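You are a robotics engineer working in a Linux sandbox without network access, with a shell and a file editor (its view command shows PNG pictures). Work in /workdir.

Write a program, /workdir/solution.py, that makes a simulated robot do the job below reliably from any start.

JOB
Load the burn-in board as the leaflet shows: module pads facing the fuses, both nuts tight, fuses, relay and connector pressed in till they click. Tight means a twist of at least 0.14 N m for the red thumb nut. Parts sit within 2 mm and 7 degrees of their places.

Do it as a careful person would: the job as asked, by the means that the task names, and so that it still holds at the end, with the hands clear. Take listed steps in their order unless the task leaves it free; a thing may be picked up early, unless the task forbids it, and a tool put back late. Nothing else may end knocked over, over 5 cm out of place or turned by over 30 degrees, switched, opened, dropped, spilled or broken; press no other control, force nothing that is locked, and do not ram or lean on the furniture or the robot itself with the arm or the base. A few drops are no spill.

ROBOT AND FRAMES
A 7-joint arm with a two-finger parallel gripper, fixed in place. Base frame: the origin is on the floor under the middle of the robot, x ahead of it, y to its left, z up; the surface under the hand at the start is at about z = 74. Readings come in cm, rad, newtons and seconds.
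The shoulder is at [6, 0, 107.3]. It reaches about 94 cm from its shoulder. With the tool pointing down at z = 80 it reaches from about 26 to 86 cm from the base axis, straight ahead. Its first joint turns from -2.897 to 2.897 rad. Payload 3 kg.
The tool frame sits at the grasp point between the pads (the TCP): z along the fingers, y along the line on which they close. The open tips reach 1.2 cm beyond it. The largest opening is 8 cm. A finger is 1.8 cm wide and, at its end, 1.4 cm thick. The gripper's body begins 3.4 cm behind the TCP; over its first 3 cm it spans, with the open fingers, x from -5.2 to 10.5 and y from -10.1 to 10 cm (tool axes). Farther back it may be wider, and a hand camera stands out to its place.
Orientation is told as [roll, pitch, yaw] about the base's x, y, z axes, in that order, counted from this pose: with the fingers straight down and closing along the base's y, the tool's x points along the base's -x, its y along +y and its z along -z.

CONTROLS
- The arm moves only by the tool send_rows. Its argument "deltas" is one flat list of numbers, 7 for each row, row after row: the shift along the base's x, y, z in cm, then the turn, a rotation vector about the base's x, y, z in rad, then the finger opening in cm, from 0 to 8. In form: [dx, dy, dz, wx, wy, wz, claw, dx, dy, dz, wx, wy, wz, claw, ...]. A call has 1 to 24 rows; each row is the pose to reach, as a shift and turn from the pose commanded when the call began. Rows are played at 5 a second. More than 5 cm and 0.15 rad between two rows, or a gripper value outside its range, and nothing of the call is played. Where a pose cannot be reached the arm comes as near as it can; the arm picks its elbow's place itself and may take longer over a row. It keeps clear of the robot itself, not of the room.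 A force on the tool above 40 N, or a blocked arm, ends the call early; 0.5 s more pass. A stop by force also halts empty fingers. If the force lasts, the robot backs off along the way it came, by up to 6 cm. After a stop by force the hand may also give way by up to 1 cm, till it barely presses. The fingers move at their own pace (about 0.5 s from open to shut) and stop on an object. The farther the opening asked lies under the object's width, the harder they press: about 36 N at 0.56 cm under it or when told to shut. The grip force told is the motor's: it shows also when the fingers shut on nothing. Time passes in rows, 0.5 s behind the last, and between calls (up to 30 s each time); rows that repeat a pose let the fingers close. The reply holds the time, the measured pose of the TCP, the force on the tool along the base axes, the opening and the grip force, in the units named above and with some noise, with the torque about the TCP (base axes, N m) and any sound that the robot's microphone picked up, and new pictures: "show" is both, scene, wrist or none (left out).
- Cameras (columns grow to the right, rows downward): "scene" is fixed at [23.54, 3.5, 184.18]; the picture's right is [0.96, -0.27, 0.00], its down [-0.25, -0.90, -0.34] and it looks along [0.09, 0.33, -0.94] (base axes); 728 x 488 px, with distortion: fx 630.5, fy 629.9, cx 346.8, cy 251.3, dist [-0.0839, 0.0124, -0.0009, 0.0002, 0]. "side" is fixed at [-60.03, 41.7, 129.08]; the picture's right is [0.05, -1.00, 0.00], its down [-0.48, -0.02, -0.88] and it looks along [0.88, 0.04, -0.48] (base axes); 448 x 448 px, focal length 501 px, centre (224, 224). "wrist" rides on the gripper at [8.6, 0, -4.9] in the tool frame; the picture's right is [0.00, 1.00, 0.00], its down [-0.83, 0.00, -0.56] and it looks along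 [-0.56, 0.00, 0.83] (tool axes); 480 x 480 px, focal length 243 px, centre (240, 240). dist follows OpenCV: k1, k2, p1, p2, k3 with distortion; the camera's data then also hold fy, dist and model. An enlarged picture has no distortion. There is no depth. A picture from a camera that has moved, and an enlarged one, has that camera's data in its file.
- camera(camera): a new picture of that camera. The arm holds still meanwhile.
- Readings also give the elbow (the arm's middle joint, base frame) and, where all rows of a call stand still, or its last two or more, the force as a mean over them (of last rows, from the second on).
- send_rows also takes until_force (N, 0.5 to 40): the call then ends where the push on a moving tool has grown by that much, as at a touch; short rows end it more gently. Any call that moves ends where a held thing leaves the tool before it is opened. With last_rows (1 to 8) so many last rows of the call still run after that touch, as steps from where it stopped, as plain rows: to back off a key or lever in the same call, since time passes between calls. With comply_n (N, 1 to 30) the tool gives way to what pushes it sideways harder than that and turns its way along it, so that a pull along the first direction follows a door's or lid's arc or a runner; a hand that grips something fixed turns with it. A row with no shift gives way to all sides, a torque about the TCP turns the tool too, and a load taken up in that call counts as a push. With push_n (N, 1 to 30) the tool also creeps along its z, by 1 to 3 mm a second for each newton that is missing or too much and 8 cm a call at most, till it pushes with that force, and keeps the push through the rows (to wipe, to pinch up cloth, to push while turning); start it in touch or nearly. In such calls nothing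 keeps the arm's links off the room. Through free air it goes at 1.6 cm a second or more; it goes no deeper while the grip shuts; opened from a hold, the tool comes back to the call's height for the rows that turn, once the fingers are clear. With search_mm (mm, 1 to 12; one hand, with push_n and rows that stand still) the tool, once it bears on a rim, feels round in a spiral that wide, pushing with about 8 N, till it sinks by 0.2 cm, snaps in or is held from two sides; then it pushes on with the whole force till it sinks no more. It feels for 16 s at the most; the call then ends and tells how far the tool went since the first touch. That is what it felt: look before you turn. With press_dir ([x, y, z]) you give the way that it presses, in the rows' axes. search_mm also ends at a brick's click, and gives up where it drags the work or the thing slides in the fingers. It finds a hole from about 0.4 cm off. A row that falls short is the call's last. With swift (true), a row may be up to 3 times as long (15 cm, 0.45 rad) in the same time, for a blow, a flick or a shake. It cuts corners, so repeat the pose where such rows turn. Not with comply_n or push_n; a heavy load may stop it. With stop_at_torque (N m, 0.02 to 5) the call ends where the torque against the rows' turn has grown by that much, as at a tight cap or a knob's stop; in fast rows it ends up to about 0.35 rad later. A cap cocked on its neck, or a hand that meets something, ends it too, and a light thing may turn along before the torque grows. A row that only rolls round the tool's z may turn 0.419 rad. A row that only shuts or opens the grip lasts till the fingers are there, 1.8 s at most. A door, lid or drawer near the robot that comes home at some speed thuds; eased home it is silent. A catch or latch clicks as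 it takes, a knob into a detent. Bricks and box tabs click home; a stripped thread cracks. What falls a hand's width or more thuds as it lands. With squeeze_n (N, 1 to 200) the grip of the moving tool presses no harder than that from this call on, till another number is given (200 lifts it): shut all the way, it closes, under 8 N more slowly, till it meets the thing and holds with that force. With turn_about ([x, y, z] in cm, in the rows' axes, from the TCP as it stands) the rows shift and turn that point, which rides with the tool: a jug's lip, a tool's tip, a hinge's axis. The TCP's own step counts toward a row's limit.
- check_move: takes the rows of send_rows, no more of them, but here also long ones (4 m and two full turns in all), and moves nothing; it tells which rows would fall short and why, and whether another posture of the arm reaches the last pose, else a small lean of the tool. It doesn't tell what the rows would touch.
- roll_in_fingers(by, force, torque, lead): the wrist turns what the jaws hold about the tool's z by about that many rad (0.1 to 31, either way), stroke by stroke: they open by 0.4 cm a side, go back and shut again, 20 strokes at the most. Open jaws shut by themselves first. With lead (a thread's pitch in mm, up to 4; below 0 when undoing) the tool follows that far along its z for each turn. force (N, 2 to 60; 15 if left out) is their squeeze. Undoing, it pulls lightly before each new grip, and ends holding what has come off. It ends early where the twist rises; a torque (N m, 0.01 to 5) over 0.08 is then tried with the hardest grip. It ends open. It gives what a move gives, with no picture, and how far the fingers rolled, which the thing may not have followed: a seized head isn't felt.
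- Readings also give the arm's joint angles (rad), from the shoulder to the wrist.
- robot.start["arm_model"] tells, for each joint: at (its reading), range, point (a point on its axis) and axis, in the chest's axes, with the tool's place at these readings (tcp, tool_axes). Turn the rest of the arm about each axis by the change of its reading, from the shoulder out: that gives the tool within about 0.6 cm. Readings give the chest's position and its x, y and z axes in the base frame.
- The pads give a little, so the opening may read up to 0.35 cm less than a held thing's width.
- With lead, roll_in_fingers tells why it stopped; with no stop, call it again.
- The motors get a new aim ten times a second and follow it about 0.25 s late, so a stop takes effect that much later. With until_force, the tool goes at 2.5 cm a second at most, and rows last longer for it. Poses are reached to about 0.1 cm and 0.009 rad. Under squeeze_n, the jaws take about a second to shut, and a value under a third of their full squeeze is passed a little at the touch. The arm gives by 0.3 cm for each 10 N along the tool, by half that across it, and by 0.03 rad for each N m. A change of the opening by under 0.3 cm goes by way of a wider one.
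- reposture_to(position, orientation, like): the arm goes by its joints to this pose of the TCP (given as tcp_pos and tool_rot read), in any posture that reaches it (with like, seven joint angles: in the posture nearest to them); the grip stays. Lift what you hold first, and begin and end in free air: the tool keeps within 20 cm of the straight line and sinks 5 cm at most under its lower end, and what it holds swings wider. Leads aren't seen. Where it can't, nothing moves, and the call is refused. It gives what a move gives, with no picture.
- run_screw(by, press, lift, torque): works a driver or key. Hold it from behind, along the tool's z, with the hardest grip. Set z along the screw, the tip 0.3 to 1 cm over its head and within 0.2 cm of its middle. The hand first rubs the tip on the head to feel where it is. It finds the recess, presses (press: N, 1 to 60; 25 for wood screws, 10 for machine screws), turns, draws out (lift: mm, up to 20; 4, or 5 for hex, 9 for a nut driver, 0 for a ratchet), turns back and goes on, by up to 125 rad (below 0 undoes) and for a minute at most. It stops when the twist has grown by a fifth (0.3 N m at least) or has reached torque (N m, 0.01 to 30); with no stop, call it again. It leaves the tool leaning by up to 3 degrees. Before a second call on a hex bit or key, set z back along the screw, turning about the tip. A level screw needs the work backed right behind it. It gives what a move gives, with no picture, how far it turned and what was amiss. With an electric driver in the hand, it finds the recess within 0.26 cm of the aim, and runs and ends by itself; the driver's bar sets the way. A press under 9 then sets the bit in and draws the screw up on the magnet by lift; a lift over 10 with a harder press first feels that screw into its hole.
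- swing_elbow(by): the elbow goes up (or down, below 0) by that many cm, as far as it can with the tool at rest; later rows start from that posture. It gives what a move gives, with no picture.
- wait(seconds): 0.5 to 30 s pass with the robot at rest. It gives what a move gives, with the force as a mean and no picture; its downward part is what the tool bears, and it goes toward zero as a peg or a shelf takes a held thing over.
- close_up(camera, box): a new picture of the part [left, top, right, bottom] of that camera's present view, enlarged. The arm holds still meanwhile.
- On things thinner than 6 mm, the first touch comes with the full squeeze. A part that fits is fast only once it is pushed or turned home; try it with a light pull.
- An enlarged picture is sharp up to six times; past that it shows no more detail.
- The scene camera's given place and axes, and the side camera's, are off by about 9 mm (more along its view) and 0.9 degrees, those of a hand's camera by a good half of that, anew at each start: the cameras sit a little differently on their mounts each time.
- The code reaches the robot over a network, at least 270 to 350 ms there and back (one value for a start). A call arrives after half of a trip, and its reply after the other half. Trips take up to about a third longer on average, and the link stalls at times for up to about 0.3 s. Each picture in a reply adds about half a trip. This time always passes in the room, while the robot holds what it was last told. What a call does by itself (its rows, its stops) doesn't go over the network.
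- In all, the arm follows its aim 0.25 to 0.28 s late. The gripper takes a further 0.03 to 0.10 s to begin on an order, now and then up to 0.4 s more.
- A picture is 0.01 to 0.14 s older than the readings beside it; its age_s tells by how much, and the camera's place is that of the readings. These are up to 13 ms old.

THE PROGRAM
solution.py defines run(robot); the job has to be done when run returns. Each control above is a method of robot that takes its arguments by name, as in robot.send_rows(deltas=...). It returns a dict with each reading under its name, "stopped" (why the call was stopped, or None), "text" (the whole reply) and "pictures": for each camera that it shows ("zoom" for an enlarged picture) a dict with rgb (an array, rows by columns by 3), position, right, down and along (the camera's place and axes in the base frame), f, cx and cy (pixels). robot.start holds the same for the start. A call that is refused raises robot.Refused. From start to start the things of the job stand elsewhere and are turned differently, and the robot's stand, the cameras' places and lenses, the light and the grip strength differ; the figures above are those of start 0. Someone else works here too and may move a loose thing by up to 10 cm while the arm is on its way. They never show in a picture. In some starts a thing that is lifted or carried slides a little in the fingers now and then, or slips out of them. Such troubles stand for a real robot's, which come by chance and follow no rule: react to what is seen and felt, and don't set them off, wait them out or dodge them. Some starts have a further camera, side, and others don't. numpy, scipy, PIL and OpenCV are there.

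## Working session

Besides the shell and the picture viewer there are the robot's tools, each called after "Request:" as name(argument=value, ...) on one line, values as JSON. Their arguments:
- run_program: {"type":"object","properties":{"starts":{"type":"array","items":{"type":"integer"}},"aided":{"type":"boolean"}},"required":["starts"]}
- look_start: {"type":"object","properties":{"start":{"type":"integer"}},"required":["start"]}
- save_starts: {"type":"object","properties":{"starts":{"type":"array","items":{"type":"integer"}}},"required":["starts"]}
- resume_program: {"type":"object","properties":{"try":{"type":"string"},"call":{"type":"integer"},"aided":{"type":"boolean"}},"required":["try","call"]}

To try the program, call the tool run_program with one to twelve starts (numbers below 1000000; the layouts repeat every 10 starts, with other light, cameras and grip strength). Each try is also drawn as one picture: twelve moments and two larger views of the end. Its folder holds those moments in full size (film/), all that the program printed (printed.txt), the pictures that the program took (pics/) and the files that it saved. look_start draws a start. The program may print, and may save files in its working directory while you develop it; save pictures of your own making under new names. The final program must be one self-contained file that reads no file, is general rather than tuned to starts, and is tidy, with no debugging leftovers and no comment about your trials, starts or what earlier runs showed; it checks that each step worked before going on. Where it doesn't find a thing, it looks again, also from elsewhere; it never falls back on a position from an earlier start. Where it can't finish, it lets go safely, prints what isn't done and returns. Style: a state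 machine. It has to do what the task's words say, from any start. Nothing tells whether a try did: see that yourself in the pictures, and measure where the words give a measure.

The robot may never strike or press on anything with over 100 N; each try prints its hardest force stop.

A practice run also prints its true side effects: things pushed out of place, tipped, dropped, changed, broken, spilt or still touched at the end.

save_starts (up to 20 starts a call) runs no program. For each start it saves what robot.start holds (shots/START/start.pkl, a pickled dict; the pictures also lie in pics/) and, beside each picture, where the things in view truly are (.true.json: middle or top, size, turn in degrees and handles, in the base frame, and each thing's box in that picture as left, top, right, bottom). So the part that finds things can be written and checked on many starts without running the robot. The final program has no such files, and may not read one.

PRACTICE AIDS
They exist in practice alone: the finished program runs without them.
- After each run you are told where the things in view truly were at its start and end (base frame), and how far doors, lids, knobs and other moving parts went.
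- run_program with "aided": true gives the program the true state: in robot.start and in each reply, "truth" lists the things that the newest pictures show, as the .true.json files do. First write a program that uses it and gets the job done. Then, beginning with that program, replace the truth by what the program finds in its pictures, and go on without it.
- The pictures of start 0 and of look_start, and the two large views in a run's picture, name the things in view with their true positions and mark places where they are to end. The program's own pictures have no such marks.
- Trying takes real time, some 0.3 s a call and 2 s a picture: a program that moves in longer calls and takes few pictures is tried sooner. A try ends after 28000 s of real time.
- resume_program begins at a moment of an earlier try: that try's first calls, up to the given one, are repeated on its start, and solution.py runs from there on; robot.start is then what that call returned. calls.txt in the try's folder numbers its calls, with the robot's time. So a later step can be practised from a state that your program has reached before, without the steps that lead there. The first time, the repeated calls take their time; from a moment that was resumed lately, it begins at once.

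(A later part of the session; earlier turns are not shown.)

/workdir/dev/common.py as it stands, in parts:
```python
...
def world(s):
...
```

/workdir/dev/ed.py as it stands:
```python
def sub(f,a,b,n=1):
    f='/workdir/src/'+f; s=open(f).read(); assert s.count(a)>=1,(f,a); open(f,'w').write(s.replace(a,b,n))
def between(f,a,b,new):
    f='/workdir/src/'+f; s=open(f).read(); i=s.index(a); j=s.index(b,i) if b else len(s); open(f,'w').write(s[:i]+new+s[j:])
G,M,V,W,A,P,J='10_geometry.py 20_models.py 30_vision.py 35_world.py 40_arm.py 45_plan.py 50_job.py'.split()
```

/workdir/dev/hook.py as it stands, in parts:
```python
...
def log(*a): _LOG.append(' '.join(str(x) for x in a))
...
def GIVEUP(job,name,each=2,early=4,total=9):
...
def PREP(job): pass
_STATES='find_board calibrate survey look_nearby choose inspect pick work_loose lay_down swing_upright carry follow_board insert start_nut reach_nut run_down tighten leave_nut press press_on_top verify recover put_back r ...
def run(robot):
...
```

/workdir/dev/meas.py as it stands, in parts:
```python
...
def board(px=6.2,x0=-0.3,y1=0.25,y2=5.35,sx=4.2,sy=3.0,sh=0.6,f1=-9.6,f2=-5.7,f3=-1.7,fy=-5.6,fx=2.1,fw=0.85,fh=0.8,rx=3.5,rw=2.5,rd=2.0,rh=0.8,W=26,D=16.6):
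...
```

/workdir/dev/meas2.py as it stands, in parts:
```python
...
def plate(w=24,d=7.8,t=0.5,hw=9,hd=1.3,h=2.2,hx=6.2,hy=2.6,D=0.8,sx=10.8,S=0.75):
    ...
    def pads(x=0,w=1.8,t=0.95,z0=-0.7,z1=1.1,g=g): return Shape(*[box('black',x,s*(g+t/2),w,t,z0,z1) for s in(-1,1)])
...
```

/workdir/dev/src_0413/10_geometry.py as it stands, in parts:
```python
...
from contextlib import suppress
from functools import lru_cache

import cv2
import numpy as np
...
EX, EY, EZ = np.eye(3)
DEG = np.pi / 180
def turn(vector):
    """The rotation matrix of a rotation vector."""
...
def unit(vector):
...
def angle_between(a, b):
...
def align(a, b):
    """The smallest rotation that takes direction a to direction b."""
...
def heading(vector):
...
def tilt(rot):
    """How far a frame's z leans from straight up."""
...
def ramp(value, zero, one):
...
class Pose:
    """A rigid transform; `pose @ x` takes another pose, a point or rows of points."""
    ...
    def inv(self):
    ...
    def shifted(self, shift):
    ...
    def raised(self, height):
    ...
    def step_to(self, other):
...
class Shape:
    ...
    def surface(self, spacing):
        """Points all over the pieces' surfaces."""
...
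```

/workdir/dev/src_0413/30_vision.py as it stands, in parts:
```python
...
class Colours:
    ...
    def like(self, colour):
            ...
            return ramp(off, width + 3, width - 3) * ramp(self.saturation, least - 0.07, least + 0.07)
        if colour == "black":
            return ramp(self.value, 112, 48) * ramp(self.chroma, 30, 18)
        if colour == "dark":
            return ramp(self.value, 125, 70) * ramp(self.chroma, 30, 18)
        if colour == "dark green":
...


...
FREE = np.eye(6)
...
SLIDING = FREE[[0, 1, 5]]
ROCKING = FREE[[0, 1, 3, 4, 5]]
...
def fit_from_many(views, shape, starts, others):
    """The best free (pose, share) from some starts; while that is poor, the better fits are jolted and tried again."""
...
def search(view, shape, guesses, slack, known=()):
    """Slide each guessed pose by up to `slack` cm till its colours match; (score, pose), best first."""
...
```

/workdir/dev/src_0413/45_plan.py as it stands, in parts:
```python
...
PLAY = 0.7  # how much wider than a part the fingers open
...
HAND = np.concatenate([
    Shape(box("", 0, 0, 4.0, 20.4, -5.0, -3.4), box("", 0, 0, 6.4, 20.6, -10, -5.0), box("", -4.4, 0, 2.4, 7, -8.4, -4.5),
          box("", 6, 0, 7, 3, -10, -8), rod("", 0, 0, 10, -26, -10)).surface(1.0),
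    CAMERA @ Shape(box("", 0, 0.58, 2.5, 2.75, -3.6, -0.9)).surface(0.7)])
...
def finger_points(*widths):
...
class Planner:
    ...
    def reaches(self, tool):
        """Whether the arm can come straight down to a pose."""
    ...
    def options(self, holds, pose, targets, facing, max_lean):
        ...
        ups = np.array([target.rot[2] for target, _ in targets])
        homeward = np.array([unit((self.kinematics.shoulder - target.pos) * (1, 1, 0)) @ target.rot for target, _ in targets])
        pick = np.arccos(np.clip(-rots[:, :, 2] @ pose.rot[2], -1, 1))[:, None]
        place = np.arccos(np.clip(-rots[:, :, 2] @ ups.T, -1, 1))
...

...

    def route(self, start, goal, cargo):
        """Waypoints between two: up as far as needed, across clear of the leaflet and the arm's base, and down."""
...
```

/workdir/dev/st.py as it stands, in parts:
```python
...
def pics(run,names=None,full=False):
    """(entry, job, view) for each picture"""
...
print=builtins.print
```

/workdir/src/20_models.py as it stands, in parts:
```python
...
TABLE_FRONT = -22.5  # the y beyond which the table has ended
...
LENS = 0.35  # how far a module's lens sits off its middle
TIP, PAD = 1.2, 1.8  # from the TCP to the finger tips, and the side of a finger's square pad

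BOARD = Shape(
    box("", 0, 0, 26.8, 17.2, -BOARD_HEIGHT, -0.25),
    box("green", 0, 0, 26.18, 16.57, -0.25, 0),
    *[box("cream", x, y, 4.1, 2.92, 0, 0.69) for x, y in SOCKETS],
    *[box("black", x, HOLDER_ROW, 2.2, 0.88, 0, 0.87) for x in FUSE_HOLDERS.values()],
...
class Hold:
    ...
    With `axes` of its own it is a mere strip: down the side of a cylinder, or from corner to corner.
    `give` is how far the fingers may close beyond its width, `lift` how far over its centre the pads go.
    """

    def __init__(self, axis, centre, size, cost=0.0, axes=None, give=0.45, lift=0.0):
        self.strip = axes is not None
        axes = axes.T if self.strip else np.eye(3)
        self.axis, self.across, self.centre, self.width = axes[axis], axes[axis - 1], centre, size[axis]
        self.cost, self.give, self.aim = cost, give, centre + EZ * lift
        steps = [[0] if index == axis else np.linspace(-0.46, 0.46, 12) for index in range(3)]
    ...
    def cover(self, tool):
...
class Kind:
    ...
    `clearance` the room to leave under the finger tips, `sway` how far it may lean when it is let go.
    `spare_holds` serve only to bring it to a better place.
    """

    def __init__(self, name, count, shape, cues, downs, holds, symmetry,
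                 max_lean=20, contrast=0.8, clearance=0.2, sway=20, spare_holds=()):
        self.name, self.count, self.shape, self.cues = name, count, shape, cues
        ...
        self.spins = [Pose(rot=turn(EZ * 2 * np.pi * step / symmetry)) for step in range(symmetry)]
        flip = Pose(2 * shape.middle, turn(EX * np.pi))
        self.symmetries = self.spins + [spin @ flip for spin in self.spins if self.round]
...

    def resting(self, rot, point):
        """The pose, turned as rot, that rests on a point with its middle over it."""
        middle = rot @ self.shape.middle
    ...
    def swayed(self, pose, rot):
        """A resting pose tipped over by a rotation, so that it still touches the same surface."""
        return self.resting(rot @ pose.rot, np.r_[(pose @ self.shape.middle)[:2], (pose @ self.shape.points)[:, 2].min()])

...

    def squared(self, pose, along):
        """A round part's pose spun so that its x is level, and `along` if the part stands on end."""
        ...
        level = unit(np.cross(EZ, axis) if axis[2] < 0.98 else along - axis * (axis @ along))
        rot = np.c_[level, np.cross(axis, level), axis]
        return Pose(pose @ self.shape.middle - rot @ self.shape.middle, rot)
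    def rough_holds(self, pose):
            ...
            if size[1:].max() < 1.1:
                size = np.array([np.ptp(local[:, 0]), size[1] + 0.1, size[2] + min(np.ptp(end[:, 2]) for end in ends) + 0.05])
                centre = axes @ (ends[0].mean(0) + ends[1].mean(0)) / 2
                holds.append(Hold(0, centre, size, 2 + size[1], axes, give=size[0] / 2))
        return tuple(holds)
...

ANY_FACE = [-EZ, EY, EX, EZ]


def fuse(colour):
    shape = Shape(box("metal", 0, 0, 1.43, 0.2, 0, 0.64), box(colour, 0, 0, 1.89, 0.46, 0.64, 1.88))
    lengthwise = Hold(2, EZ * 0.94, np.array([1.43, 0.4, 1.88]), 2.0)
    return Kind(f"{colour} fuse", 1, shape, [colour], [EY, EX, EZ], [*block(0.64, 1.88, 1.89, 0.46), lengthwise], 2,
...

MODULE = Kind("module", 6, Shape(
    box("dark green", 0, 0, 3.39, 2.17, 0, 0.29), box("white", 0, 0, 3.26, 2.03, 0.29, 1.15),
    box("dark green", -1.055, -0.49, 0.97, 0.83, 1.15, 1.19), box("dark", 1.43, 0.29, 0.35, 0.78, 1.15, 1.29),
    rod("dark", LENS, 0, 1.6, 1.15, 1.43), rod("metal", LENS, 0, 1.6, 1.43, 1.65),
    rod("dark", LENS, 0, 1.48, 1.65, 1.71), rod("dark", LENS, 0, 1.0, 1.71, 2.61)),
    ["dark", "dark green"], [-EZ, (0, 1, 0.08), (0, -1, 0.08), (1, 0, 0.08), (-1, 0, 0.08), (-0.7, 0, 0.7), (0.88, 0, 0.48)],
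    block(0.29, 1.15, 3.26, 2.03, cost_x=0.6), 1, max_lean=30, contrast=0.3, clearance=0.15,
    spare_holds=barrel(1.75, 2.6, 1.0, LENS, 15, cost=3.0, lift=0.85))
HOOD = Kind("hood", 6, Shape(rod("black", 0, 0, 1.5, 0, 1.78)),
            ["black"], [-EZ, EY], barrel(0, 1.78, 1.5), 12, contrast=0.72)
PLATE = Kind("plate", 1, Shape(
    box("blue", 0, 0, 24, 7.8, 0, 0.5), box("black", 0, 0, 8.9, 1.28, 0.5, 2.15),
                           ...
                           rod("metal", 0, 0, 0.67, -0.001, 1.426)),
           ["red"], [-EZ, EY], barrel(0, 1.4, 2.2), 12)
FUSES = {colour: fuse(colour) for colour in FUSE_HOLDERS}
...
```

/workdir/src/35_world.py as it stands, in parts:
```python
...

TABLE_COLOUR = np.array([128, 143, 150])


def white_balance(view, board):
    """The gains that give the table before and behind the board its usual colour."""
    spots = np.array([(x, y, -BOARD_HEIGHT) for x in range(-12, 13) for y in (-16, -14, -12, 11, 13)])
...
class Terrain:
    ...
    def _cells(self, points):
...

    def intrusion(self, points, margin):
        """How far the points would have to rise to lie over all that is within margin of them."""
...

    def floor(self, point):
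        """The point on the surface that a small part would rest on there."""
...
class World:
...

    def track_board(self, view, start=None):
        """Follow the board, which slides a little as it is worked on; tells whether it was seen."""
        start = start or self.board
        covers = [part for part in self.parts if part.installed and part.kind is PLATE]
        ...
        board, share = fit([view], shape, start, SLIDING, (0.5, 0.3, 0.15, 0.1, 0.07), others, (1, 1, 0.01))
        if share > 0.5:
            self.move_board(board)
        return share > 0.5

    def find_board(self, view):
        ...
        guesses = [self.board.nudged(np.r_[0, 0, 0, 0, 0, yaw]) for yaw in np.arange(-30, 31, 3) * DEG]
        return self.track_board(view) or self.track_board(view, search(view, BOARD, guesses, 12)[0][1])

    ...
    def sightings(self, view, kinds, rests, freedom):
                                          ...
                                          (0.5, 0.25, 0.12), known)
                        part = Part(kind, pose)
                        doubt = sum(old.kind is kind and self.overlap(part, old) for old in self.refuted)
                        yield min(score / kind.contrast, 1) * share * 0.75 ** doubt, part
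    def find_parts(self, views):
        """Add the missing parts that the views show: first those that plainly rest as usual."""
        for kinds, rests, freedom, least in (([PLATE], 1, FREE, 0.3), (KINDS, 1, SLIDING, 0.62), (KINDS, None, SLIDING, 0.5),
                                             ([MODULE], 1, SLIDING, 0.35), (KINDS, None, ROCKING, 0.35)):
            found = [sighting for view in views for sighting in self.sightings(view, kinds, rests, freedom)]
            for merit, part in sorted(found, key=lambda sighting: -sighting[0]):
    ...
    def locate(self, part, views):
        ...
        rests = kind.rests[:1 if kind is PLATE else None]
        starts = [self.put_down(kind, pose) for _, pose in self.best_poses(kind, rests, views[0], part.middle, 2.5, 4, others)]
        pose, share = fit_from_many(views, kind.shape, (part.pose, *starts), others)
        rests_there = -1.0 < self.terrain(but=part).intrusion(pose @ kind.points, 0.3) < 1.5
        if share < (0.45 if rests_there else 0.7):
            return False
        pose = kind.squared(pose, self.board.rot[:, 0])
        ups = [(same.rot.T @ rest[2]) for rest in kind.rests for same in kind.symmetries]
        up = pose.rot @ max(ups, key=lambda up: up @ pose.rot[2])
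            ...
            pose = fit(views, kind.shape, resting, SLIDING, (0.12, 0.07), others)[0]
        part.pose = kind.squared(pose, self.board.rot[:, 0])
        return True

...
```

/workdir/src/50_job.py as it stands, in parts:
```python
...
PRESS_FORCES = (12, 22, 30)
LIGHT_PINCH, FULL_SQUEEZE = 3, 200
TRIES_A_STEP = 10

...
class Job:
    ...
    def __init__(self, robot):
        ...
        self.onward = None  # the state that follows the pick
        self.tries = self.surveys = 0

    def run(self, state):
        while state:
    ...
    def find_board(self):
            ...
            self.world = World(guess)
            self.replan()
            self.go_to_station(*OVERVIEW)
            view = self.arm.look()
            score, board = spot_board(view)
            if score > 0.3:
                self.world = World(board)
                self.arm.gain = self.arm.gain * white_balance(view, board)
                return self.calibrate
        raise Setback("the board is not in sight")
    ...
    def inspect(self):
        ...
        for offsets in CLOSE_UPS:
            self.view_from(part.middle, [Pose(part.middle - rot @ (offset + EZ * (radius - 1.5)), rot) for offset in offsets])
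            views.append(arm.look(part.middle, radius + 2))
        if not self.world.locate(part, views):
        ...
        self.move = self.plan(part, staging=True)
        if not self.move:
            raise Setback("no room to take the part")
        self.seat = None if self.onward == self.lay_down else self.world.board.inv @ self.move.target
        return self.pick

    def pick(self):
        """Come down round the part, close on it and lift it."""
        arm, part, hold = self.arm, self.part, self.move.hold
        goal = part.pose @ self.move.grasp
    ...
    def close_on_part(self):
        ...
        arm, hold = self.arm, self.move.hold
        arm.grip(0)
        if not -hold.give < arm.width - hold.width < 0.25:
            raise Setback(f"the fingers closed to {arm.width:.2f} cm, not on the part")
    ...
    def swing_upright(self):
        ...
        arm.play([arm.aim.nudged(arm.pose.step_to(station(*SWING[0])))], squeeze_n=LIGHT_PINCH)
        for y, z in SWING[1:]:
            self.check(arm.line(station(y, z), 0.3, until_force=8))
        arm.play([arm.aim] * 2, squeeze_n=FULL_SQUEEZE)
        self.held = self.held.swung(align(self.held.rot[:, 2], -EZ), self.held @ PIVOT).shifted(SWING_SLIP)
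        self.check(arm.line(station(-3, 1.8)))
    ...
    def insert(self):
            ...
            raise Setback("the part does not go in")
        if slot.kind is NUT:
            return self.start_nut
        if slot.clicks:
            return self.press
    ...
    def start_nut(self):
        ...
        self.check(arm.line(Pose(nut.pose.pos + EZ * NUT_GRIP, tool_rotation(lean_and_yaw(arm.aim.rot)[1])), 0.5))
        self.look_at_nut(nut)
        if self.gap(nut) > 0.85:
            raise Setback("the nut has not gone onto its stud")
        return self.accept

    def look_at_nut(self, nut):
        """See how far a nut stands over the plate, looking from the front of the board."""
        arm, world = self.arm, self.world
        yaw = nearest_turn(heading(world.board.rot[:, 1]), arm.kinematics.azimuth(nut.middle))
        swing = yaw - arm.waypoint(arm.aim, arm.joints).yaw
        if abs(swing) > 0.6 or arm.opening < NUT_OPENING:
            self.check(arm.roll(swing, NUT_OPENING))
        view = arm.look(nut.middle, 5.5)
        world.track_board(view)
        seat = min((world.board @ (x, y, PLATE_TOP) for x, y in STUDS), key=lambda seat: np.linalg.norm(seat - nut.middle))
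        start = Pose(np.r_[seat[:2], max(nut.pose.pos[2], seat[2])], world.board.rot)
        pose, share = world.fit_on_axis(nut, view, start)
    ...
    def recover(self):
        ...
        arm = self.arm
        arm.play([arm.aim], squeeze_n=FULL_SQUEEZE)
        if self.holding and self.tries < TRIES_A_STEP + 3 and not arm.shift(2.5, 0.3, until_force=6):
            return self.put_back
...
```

View /workdir/pics/a.png

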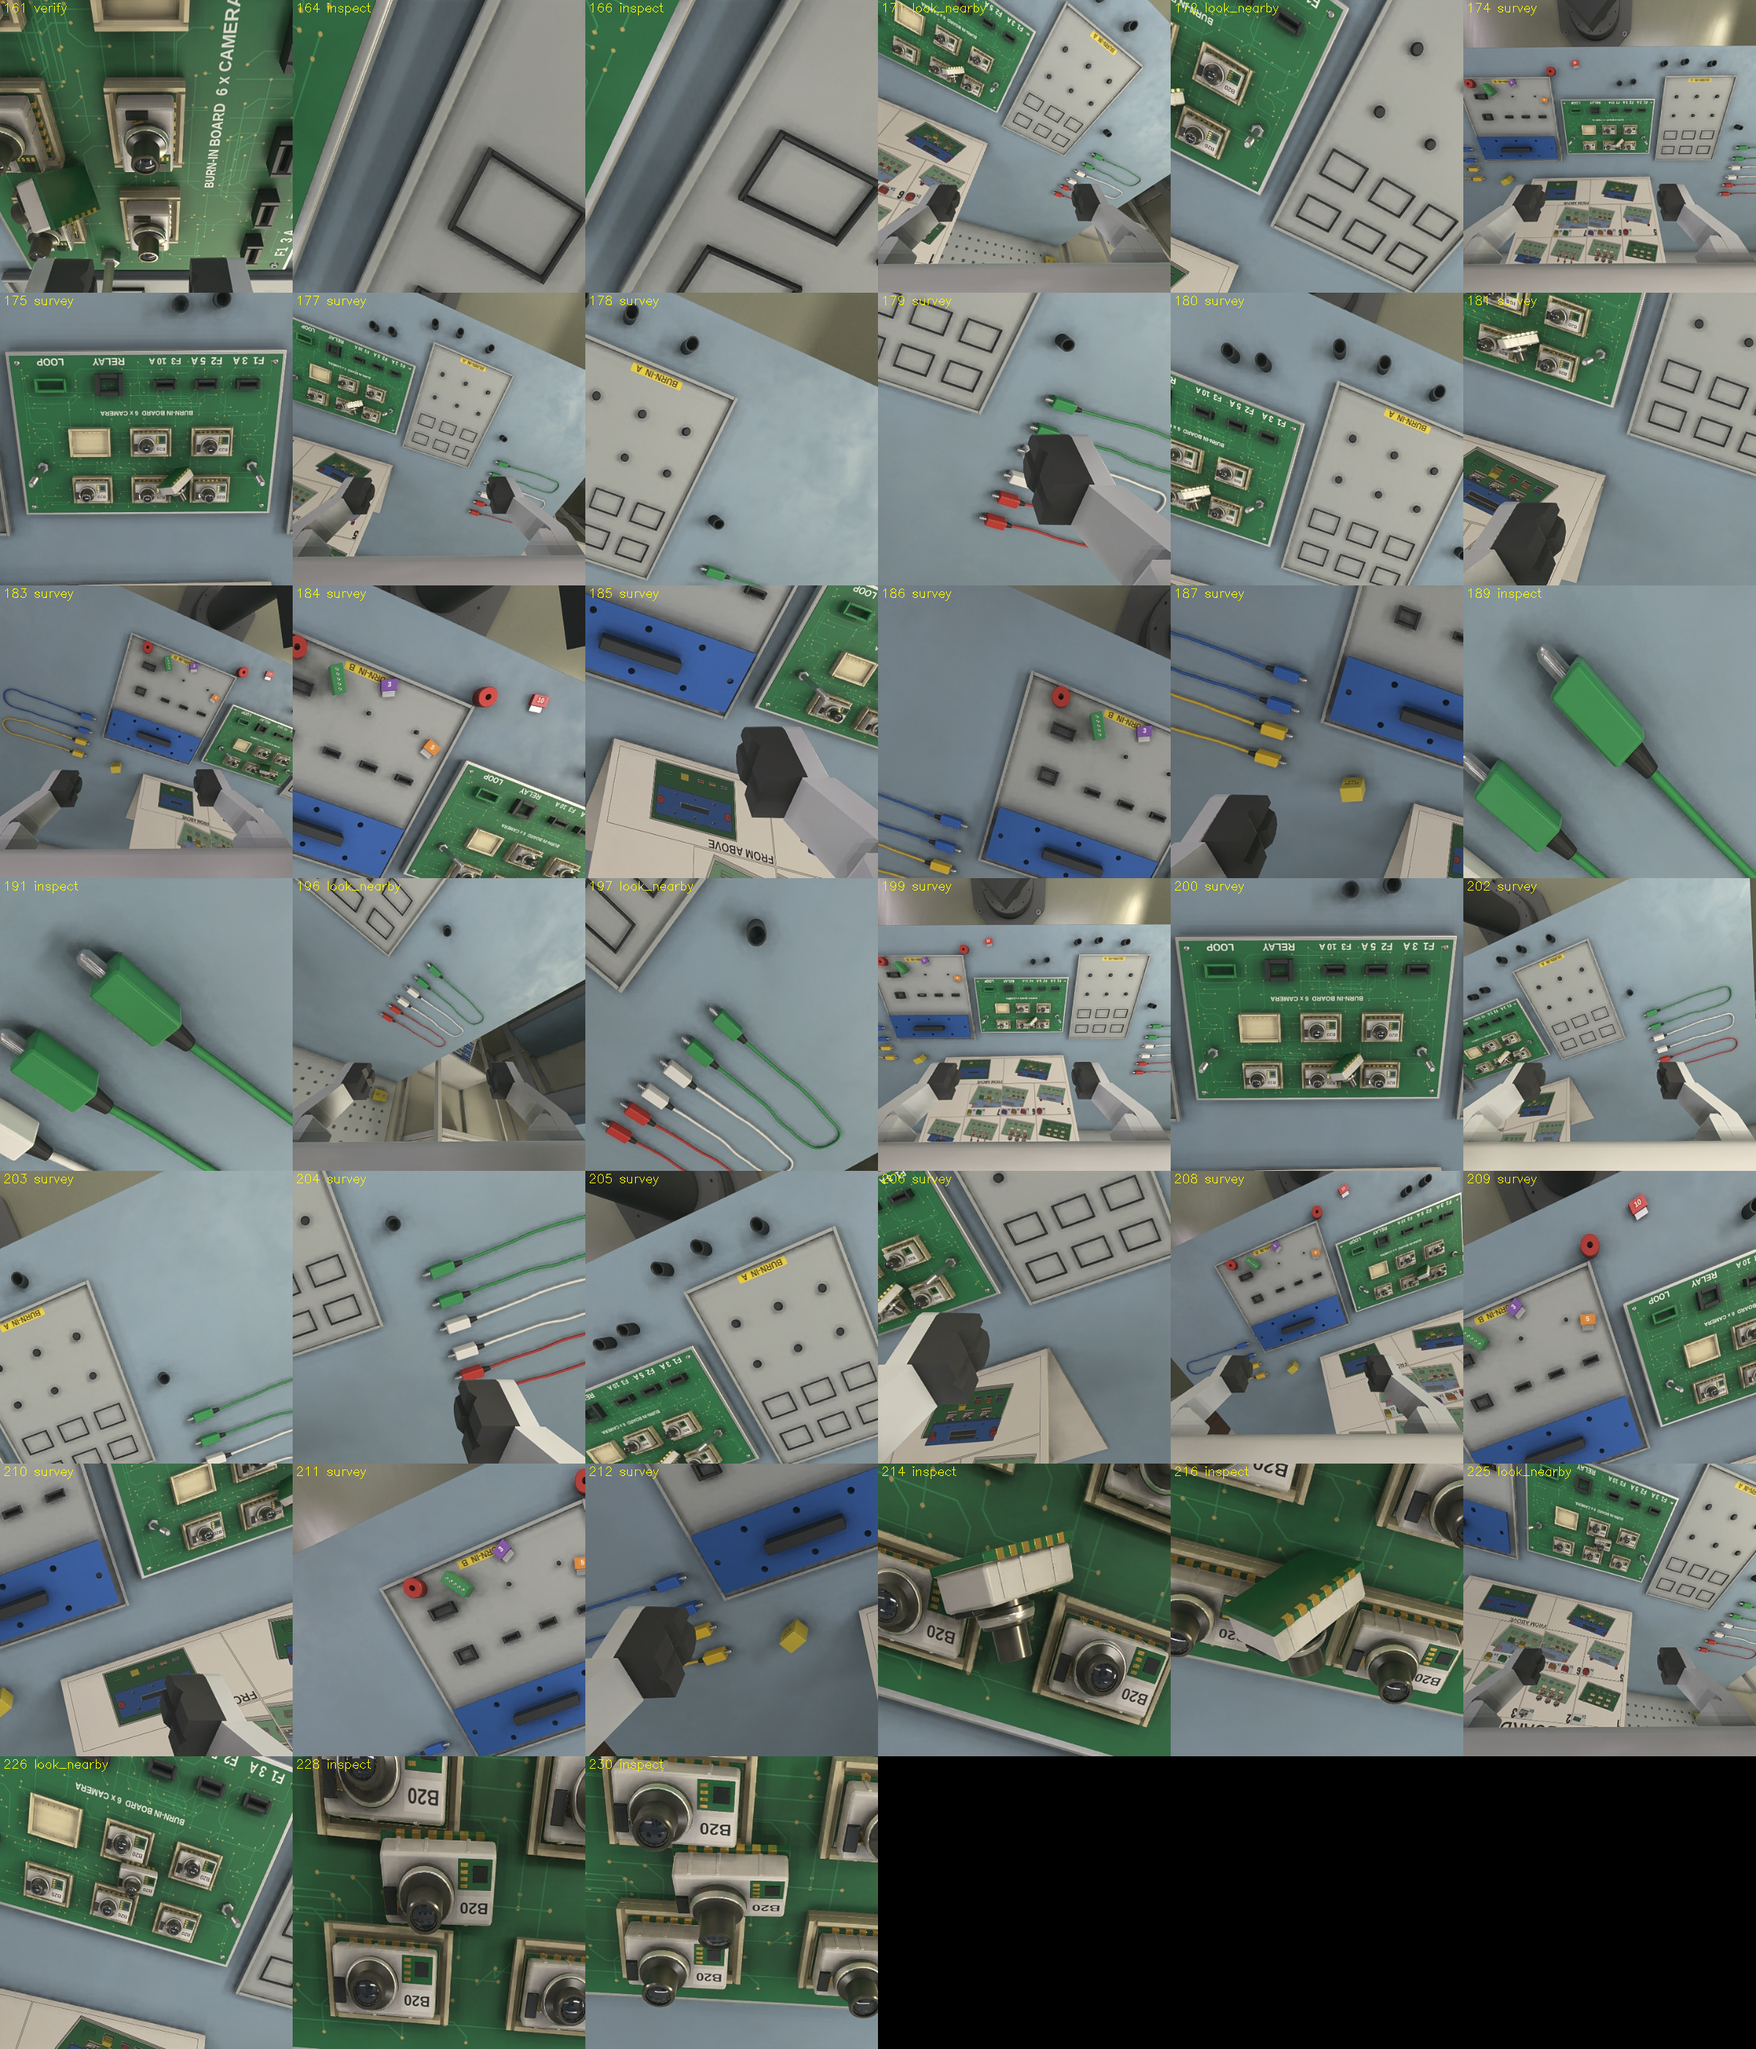

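```bash
cd /workdir/dev; cp -r ../src src_1410; cat > /tmp/e1.py <<'E'
from ed import *
# colours
sub(V,'''        if colour == "black":
            return ramp(self.value, 112, 48) * ramp(self.chroma, 30, 18)
''','''        if colour == "black":
            shaded_table = ramp(self.warmth / (self.value + 10), -0.05, -0.11)
            return ramp(self.value, 112, 48) * ramp(self.chroma, 30, 18) * (1 - 0.55 * shaded_table)
''')
# holds
sub(M,'''TIP, PAD = 1.2, 1.8  # from the TCP to the finger tips, and the side of a finger's square pad
''','''TIP, PAD = 1.2, 1.8  # from the TCP to the finger tips, and the side of a finger's square pad
LIGHT_PINCH, SOFT_GRIP, FULL_SQUEEZE = 3, 8, 200
''')
sub(J,'LIGHT_PINCH, FULL_SQUEEZE = 3, 200\n','')
sub(M,'''    `give` is how far the fingers may close beyond its width, `lift` how far over its centre the pads go.
    """

    def __init__(self, axis, centre, size, cost=0.0, axes=None, give=0.45, lift=0.0):''','''    `give` is how far the fingers may close beyond its width, `lift` how far over its centre the pads go.
    A corner or a blade gets a soft `squeeze`, since it would dig into the pads.
    """

    def __init__(self, axis, centre, size, cost=0.0, axes=None, give=0.45, lift=0.0, squeeze=FULL_SQUEEZE):''')
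sub(M,'self.cost, self.give, self.aim = cost, give, centre + EZ * lift','self.cost, self.give, self.aim, self.squeeze = cost, give, centre + EZ * lift, squeeze')
sub(M,'''    `spare_holds` serve only to bring it to a better place.
    """

    def __init__(self, name, count, shape, cues, downs, holds, symmetry,
                 max_lean=20, contrast=0.8, clearance=0.2, sway=20, spare_holds=()):''','''    `spare_holds` serve only to bring it to a better place.  A `reversible` part may go in either way up.
    """

    def __init__(self, name, count, shape, cues, downs, holds, symmetry,
                 max_lean=20, contrast=0.8, clearance=0.2, sway=20, spare_holds=(), reversible=False):''')
between(M,'        flip = Pose(2 * shape.middle','\n    def resting(','''        self.flip = Pose(2 * shape.middle, turn(EX * np.pi))
        self.symmetries = self.spins + [spin @ self.flip for spin in self.spins if reversible]
        self.points = shape.surface(0.5)
        self.rests = [align(np.array(down, float), -EZ) if down[2] < 1 else self.flip.rot for down in downs]
''')
sub(M,'''        return self.resting(rot @ pose.rot, np.r_[(pose @ self.shape.middle)[:2], (pose @ self.shape.points)[:, 2].min()])''',
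'''        point = np.r_[(pose @ self.shape.middle)[:2], (pose @ self.shape.points)[:, 2].min()]
        return self.resting(rot @ pose.rot, point)''')
between(M,'    def squared(','        rot = np.c_[level','''    def squared(self, pose, along, up=EZ):
        """A round part's pose with its z toward `up` and its x level, and `along` if the part stands on end."""
        if not self.round:
            return pose
        axis = pose.rot[:, 2] * np.copysign(1, pose.rot[:, 2] @ up)
        level = unit(np.cross(EZ, axis) if abs(axis[2]) < 0.98 else along - axis * (axis @ along))
''')
sub(M,'''                size = np.array([np.ptp(local[:, 0]), size[1] + 0.1, size[2] + min(np.ptp(end[:, 2]) for end in ends) + 0.05])
''','''                size += (0, 0.1, 0.05 + min(np.ptp(end[:, 2]) for end in ends))
                size[0] = np.ptp(local[:, 0])
''')
sub(M,'holds.append(Hold(0, centre, size, 2 + size[1], axes, give=size[0] / 2))','holds.append(Hold(0, centre, size, 2 + size[1], axes, give=size[0] / 2, squeeze=SOFT_GRIP))')
sub(M,'''

ANY_FACE =''','''

def end_to_end(length, size_x, size_y, **options):
    """The hold between a part's foot and its top."""
    return Hold(2, EZ * length / 2, np.array([size_x, size_y, length]), 2.0, **options)


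ANY_FACE =''')
between(M,'    lengthwise = Hold(','\n\nMODULE =','''    return Kind(f"{colour} fuse", 1, shape, [colour], [EY, EX, EZ], block(0.64, 1.88, 1.89, 0.46), 2,
                contrast=0.6, clearance=0.06, sway=35, spare_holds=[end_to_end(1.88, 1.43, 0.4, squeeze=SOFT_GRIP)])
''')
sub(M,'''["black"], [-EZ, EY], barrel(0, 1.78, 1.5), 12, contrast=0.72)''','''["black"], [-EZ, EY], barrel(0, 1.78, 1.5), 12,
            contrast=0.64, spare_holds=[end_to_end(1.78, 1.1, 1.1)], reversible=True)''')
sub(M,'''["red"], [-EZ, EY], barrel(0, 1.4, 2.2), 12)''','''["red"], [-EZ, EY, EZ], barrel(0, 1.4, 2.2), 12, spare_holds=[end_to_end(1.42, 1.6, 1.6)])''')
# world
between(W,'    def track_board(','        start = start or','''    def track_board(self, view, start=None, least=0.33):
        """Follow the board, which slides a little as it is worked on; tells whether it was seen."""
''')
sub(W,'''        if share > 0.5:
            self.move_board(board)
        return share > 0.5''','''        if share > least:
            self.move_board(board)
        return share > least''')
sub(W,'return self.track_board(view) or self.track_board(view, search(view, BOARD, guesses, 12)[0][1])',
 'return self.track_board(view, least=0.5) or self.track_board(view, search(view, BOARD, guesses, 12)[0][1], 0.5)')
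sub(W,'part = Part(kind, pose)\n                        doubt','part = Part(kind, kind.squared(pose, self.board.rot[:, 0]))\n                        doubt')
sub(W,'''        for kinds, rests, freedom, least in (([PLATE], 1, FREE, 0.3), (KINDS, 1, SLIDING, 0.62), (KINDS, None, SLIDING, 0.5),
                                             ([MODULE], 1, SLIDING, 0.35), (KINDS, None, ROCKING, 0.35)):
''','''        for kinds, rests, freedom, least in SEARCHES:
''')
sub(W,'''TABLE_COLOUR = np.array([128, 143, 150])
''','''TABLE_COLOUR = np.array([128, 143, 150])
# The rounds of a search for parts: the kinds, how many of their rests, the freedoms of the fit and the least merit.
SEARCHES = [([PLATE], 1, FREE, 0.3), (KINDS, 1, SLIDING, 0.62), (KINDS, None, SLIDING, 0.5),
            ([MODULE], 1, SLIDING, 0.35), (KINDS, None, ROCKING, 0.35)]
''')
sub(W,'''        starts = [self.put_down(kind, pose) for _, pose in self.best_poses(kind, rests, views[0], part.middle, 2.5, 4, others)]
        pose, share = fit_from_many(views, kind.shape, (part.pose, *starts), others)
''','''        guesses = self.best_poses(kind, rests, views[0], part.middle, 2.5, 4, others)
        starts = [part.pose, *(self.put_down(kind, pose) for _, pose in guesses)]
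        pose, share = fit_from_many(views, kind.shape, starts, others)
''')
sub(W,'''        pose = kind.squared(pose, self.board.rot[:, 0])
        ups =''','''        # The two ends of a round part look alike, so it is taken to point as it did before.
        along, top = self.board.rot[:, 0], part.pose.rot[:, 2] + 0.4 * EZ
        pose = kind.squared(pose, along, top)
        ups =''')
sub(W,'        part.pose = kind.squared(pose, self.board.rot[:, 0])\n        return True','        part.pose = kind.squared(pose, along, top)\n        return True')
# planner
sub(P,'''        homeward = np.array([unit((self.kinematics.shoulder - target.pos) * (1, 1, 0)) @ target.rot for target, _ in targets])
''','''        shoulder = self.kinematics.shoulder
        homeward = np.array([unit((shoulder - target.pos) * (1, 1, 0)) @ target.rot for target, _ in targets])
''')
sub(P,'''    def route(self''','''    def slides(self, kind, pose):
        """(merit, way, length) for the straight pushes that a part can follow; the merit is the room at their end."""
        middle = pose @ kind.shape.middle
        points = middle + 0.8 * (pose @ kind.points - middle)
        caught = max(self.terrain.intrusion(points, 0), 0)
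        ways = [turn(EZ * yaw) @ self.terrain.table.rot[:, 0] for yaw in np.arange(0, 360, 15) * DEG]
        rings = np.concatenate([np.array(ways) * (kind.shape.radius + room) for room in (0, 0.7, 1.4, 2.1)])
        for way in ways:
            for length in np.arange(0.5, 12, 0.5):
                end = self.terrain.floor(middle + way * length)
                if self.terrain.intrusion(points + way * length, 0) > caught + 0.2:
                    break
                if length > 1 and (self.terrain.table.inv @ end)[1] > TABLE_FRONT + 5:
                    yield np.mean(self.terrain.intrusions(end + rings, 0) < 0.15) - 0.03 * length, way, length

    def nudging(self, kind, pose):
        """The shut fingers' poses before and after a push that brings a part toward the open; or None."""
        points, middle, tips = pose @ kind.points, pose @ kind.shape.middle, finger_points(0)
        for _, way, length in sorted(self.slides(kind, pose), key=lambda slide: -slide[0]):
            rear, strokes = ((middle - points) @ way).max(), []
            for quarter, aside in product(range(4), (0, 0.4, -0.4)):
                rot = tool_rotation(heading(way) + quarter * np.pi / 2)
                back = rear + 0.3 + (tips[tips[:, 2] > 0] @ rot.T @ way).max()
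                start = Pose(middle - way * back + np.cross(EZ, way) * aside, rot)
                path = [start.shifted(way * run) for run in np.linspace(0, length + 0.3, int(2 * length) + 2)]
                lift = max(max(self.terrain.intrusion(tool @ tips, 0.15) + 0.12,
                               self.terrain.intrusion(tool @ HAND, 0.8) + 0.4) for tool in path)
                lift = max(lift, (points[:, 2].min() + middle[2]) / 2 - 0.2 + TIP - start.pos[2])
                strokes.append((lift + 0.3 * abs(aside), len(strokes), path[0].raised(lift), path[-1].raised(lift)))
            for _, _, start, end in sorted(strokes):
                if start.pos[2] - TIP < points[:, 2].max() - 0.25 and self.reaches(start) and self.reaches(end):
                    return start, end
        return None

    def route(self''')
sub(G,'from functools import lru_cache\n','from functools import lru_cache\nfrom itertools import product\n')
between(W,'    def intrusion(','    def floor(','''    def intrusions(self, points, margin):
        """How far each point would have to rise to lie over all that is within margin of it."""
        local = self.table.inv @ points
        return self.heights_within(margin)[tuple(self._cells(local).T)] - local[:, 2]

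    def intrusion(self, points, margin):
        return float(self.intrusions(points, margin).max())

''')
# job
sub(J,'''        self.tries = self.surveys = 0
''','''        self.tries = self.surveys = 0
        self.misses = 0  # the picks that have failed in a row
''')
sub(J,'''            self.view_from(part.middle, [Pose(part.middle - rot @ (offset + EZ * (radius - 1.5)), rot) for offset in offsets])
''','''            self.view_from(part.middle, [Pose(part.middle - rot @ (at + EZ * (radius - 1.5)), rot) for at in offsets])
''')
sub(J,'''        if not self.move:
            raise Setback("no room to take the part")
        self.seat =''','''        if not self.move or self.misses >= 2:
            return self.nudge
        self.seat =''')
sub(J,'''    def pick(self):
        """Come down round the part, close on it and lift it."""
''','''    def nudge(self):
        """Push a part that the fingers cannot get hold of toward the open."""
        arm, part, self.misses = self.arm, self.part, 0
        stroke = None if part.kind is PLATE else self.planner.nudging(part.kind, part.pose)
        if not stroke:
            raise Setback("no room to take the part")
        start, end = stroke
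        self.replan()
        arm.opening = 0
        self.travel(start.raised(4))
        self.come_down(start, 2.5)
        arm.line(arm.aim.shifted(end.pos - start.pos), 0.4, until_force=3)
        part.pose = part.pose.shifted((arm.pose.pos - start.pos) * (1, 1, 0))
        back = arm.aim.shifted(0.3 * unit(start.pos - end.pos))
        self.check(arm.play([back.raised(height) for height in (0, 1, 4)]))
        self.tries += 1
        return self.look_nearby

    def pick(self):
        """Come down round the part, close on it and lift it."""
''')
sub(J,'''        self.replan()
        arm.opening = hold.width + PLAY
        self.travel(goal.raised(height + 1.5))
        self.come_down(goal, height)
        self.replan(but=part)
        self.close_on_part()
        self.check(arm.shift(2.0, 0.7))
''','''        self.misses += 1
        self.replan()
        arm.opening = hold.width + PLAY
        self.travel(goal.raised(height + 1.5))
        self.come_down(goal, height)
        self.replan(but=part)
        self.close_on_part()
        self.check(arm.shift(2.0, 0.7))
        self.misses = 0
''')
sub(J,'''        arm.grip(0)
        if not -hold.give''','''        arm.grip(0, squeeze_n=hold.squeeze)
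        if not -hold.give''')
sub(J,'''        for y, z in SWING[1:]:
            self.check(arm.line(station(y, z), 0.3, until_force=8))
        arm.play([arm.aim] * 2, squeeze_n=FULL_SQUEEZE)
''','''        blocked = any(arm.line(station(y, z), 0.3, until_force=8) for y, z in SWING[1:])
        arm.play([arm.aim] * 2, squeeze_n=FULL_SQUEEZE)
        self.check(blocked and "the fuse has caught on the plate")
''')
sub(J,'''        arm.play([arm.aim], squeeze_n=FULL_SQUEEZE)
        if self.holding and''','''        if self.holding and''')
sub(J,'''        self.look_at_nut(nut)
        if self.gap(nut) > 0.85:
            raise Setback("the nut has not gone onto its stud")
        return self.accept
''','''        self.look_at_nut(nut)
        return self.check_nut

    def check_nut(self):
        """A nut comes to stand on the start of its thread; upside down it slides on to the plate."""
        nut = self.part
        if self.gap(nut) > 0.85:
            raise Setback("the nut has not gone onto its stud")
        if self.gap(nut) > 0.25:
            return self.accept
        print(f"{self.slot.name}: it is upside down and has to be turned over")
        nut.pose = nut.pose @ NUT.flip
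        self.check(self.arm.shift(3, 1.5))
        self.tries += 1
        return self.choose
''')
sub(J,'''        if slot.kind is NUT:
            return self.accept
''','''        if slot.kind is NUT:
            return self.check_nut
''')
E
PYTHONPATH=. python3 /tmp/e1.py; sed -i 's/finish nudge clear_way/finish nudge check_nut/' hook.py; awk 'length>124{print FILENAME":"FNR}' ../src/*; cat > t69.py <<'E'
from st import *
import time
for run,lo,hi in (('038_start52',502,505),('038_start56',228,231),('038_start55',549,552),('038_start51',392,395),('038_start51',184,187)):
    L=[(e,j,v) for e,j,v in pics(run,['inspect'],True) if lo<=e[1]<=hi]
    j=L[-1][1]; views=[v for _,_,v in L]; p=j.part; B=j.world.board
    print(run,j.world.locate(p,views),(B.inv@p.middle).round(2),round(tilt(p.pose.rot)/DEG)); t=time.time()
    m=j.plan(p,True)
    if m: print('  move',j.onward.__name__,round(m.cost,2),[round(angle_between((q@m.grasp).rot[:,2],-EZ)/DEG) for q in (p.pose,m.target)],m.hold.width,round(m.hold.cover(m.grasp)*m.hold.area,2),round(time.time()-t,1))
    t=time.time(); s=j.planner.nudging(p.kind,p.pose)
    print('  nudge',s and [(B.inv@q.pos-EZ*TIP).round(2) for q in s],s and round(heading((B.inv@s[0]).rot[:,0])/DEG),round(time.time()-t,1))
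E
python3 t69.py
```

```text
../src/20_models.py:183
038_start52 True [14.67  1.02 -0.13] 42
  nudge [array([15.07, -1.92, -0.14]), array([15.05,  9.88, -0.14])] -180 0.1
038_start56 True [-2.49  7.57  0.75] 90
  move lay_down 3.9 [27, 3] 1.78 0.5 2.4
  nudge [array([-3.6 ,  4.99,  0.81]), array([-2.35,  9.63,  0.81])] -15 0.1
038_start55 True [-3.61 -4.99  0.72] 89
  nudge [array([-3.61, -2.75,  0.99]), array([-3.61, -5.55,  0.99])] 90 0.0
038_start51 True [14.63 -1.92 -0.67] 90
  move lay_down 2.73 [6, 6] 1.5 0.53 1.3
  nudge [array([14.64,  0.51, -0.32]), array([14.63, -8.79, -0.32])] 180 0.0
038_start51 True [-11.76 -13.99  -0.54] 110
  nudge [array([-14.06, -15.32,   0.48]), array([-12.5 , -14.42,   0.48])] -150 0.0
```

```bash
cd /workdir/dev; PYTHONPATH=. python3 - <<'E'
from ed import *
sub(M,'''    ["dark", "dark green"], [-EZ, (0, 1, 0.08), (0, -1, 0.08), (1, 0, 0.08), (-1, 0, 0.08), (-0.7, 0, 0.7), (0.88, 0, 0.48)],
''','''    ["dark", "dark green"],
    [-EZ, (0, 1, 0.08), (0, -1, 0.08), (1, 0, 0.08), (-1, 0, 0.08), (-0.7, 0, 0.7), (0.88, 0, 0.48)],
''')
E
cat > x_drop.py <<'E'
_through=Arm.through
def PREP(job):
    r=_S['rng']=np.random.default_rng(int(job.arm.reading['pictures']['wrist']['rgb'].sum())%100000)
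    _S['drop']=DROPS(r); _S['flip']=r.random()<FLIP; log('DROPS',_S['drop'],_S['flip'])
FLIP=.35
def DROPS(r):
    return [f"module {r.integers(3,7)}",f"hood {r.integers(2,7)}",f"nut {r.integers(1,3)}",r.choice(["purple","orange","red"])+" fuse",str(r.choice(["relay","connector"]))]
def through(self,waypoints):
    j=_S['job']
    if _S['state'] in('carry','swing_upright') and j.slot.name in _S['drop'] and j.held is not None:
        rows=rows_through(waypoints); B=j.world.board
        moving=[i for i,p in enumerate(rows) if i==0 or np.linalg.norm(p.pos-rows[i-1].pos)>.1]
        over=[i for i in moving if (np.abs((B.inv@rows[i].pos)[:2])<(13.5,8.7)).all()]
        if _S['rng'].random()<.4: over=moving
        if over:
            _S['drop'].remove(j.slot.name); k=int(_S['rng'].choice(over)); a=max(k-5,0)
            if a: self.play(rows[:a])
            rows=rows+[rows[-1]]*3; seq=rows[a:k+2]+[rows[k+1]]*3; w=self.width+.9
            log('DROP at',(B.inv@rows[k].pos).round(1))
            d=[float(x) for i,p in enumerate(seq) for x in(*self.aim.step_to(p),w if i+a in(k,k+1) else 0)]
            self.call('send_rows',deltas=d); return 'injected slip'
    return _through(self,waypoints)
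Arm.through=through
def STOP(job,name):
    if name=='inspect' and job.slot.name=='nut 1' and _S['flip']:
        _S['flip']=False; job.part.pose=job.part.pose@NUT.flip; job.move=None; log('FLIP injected')
    return GIVEUP(job,name,each=7,early=9,total=25)
E
cd ..; python3 dev/build.py dev/x_drop.py; python3 -c "import solution"; awk 'length>124{print FILENAME":"FNR}' src/*; cat dev/s.sh
```

```text
#!/bin/bash
# s.sh RUN : summary
grep -E "^== (choose|recover|survey|look_|put_back|lay_down|work_loose|finish|follow|press_on)|SETBACK|REFUSED|Traceback|Error|missing|^   move|heard|swing_elbow|reposture|passed|out of reach" /workdir/runs/$1*/log.txt | sed "s/{'push_n': \([0-9]*\), 'press_dir': \[[^]]*\]/P\1/; s/\[0.0, 0.0, 0.0\]//; s/, /,/g; s/{'position.*'like'/like/; s/  */ /g; s/ tool \[.*//; s/ mount.*//" | cut -c1-${2:-150}
```

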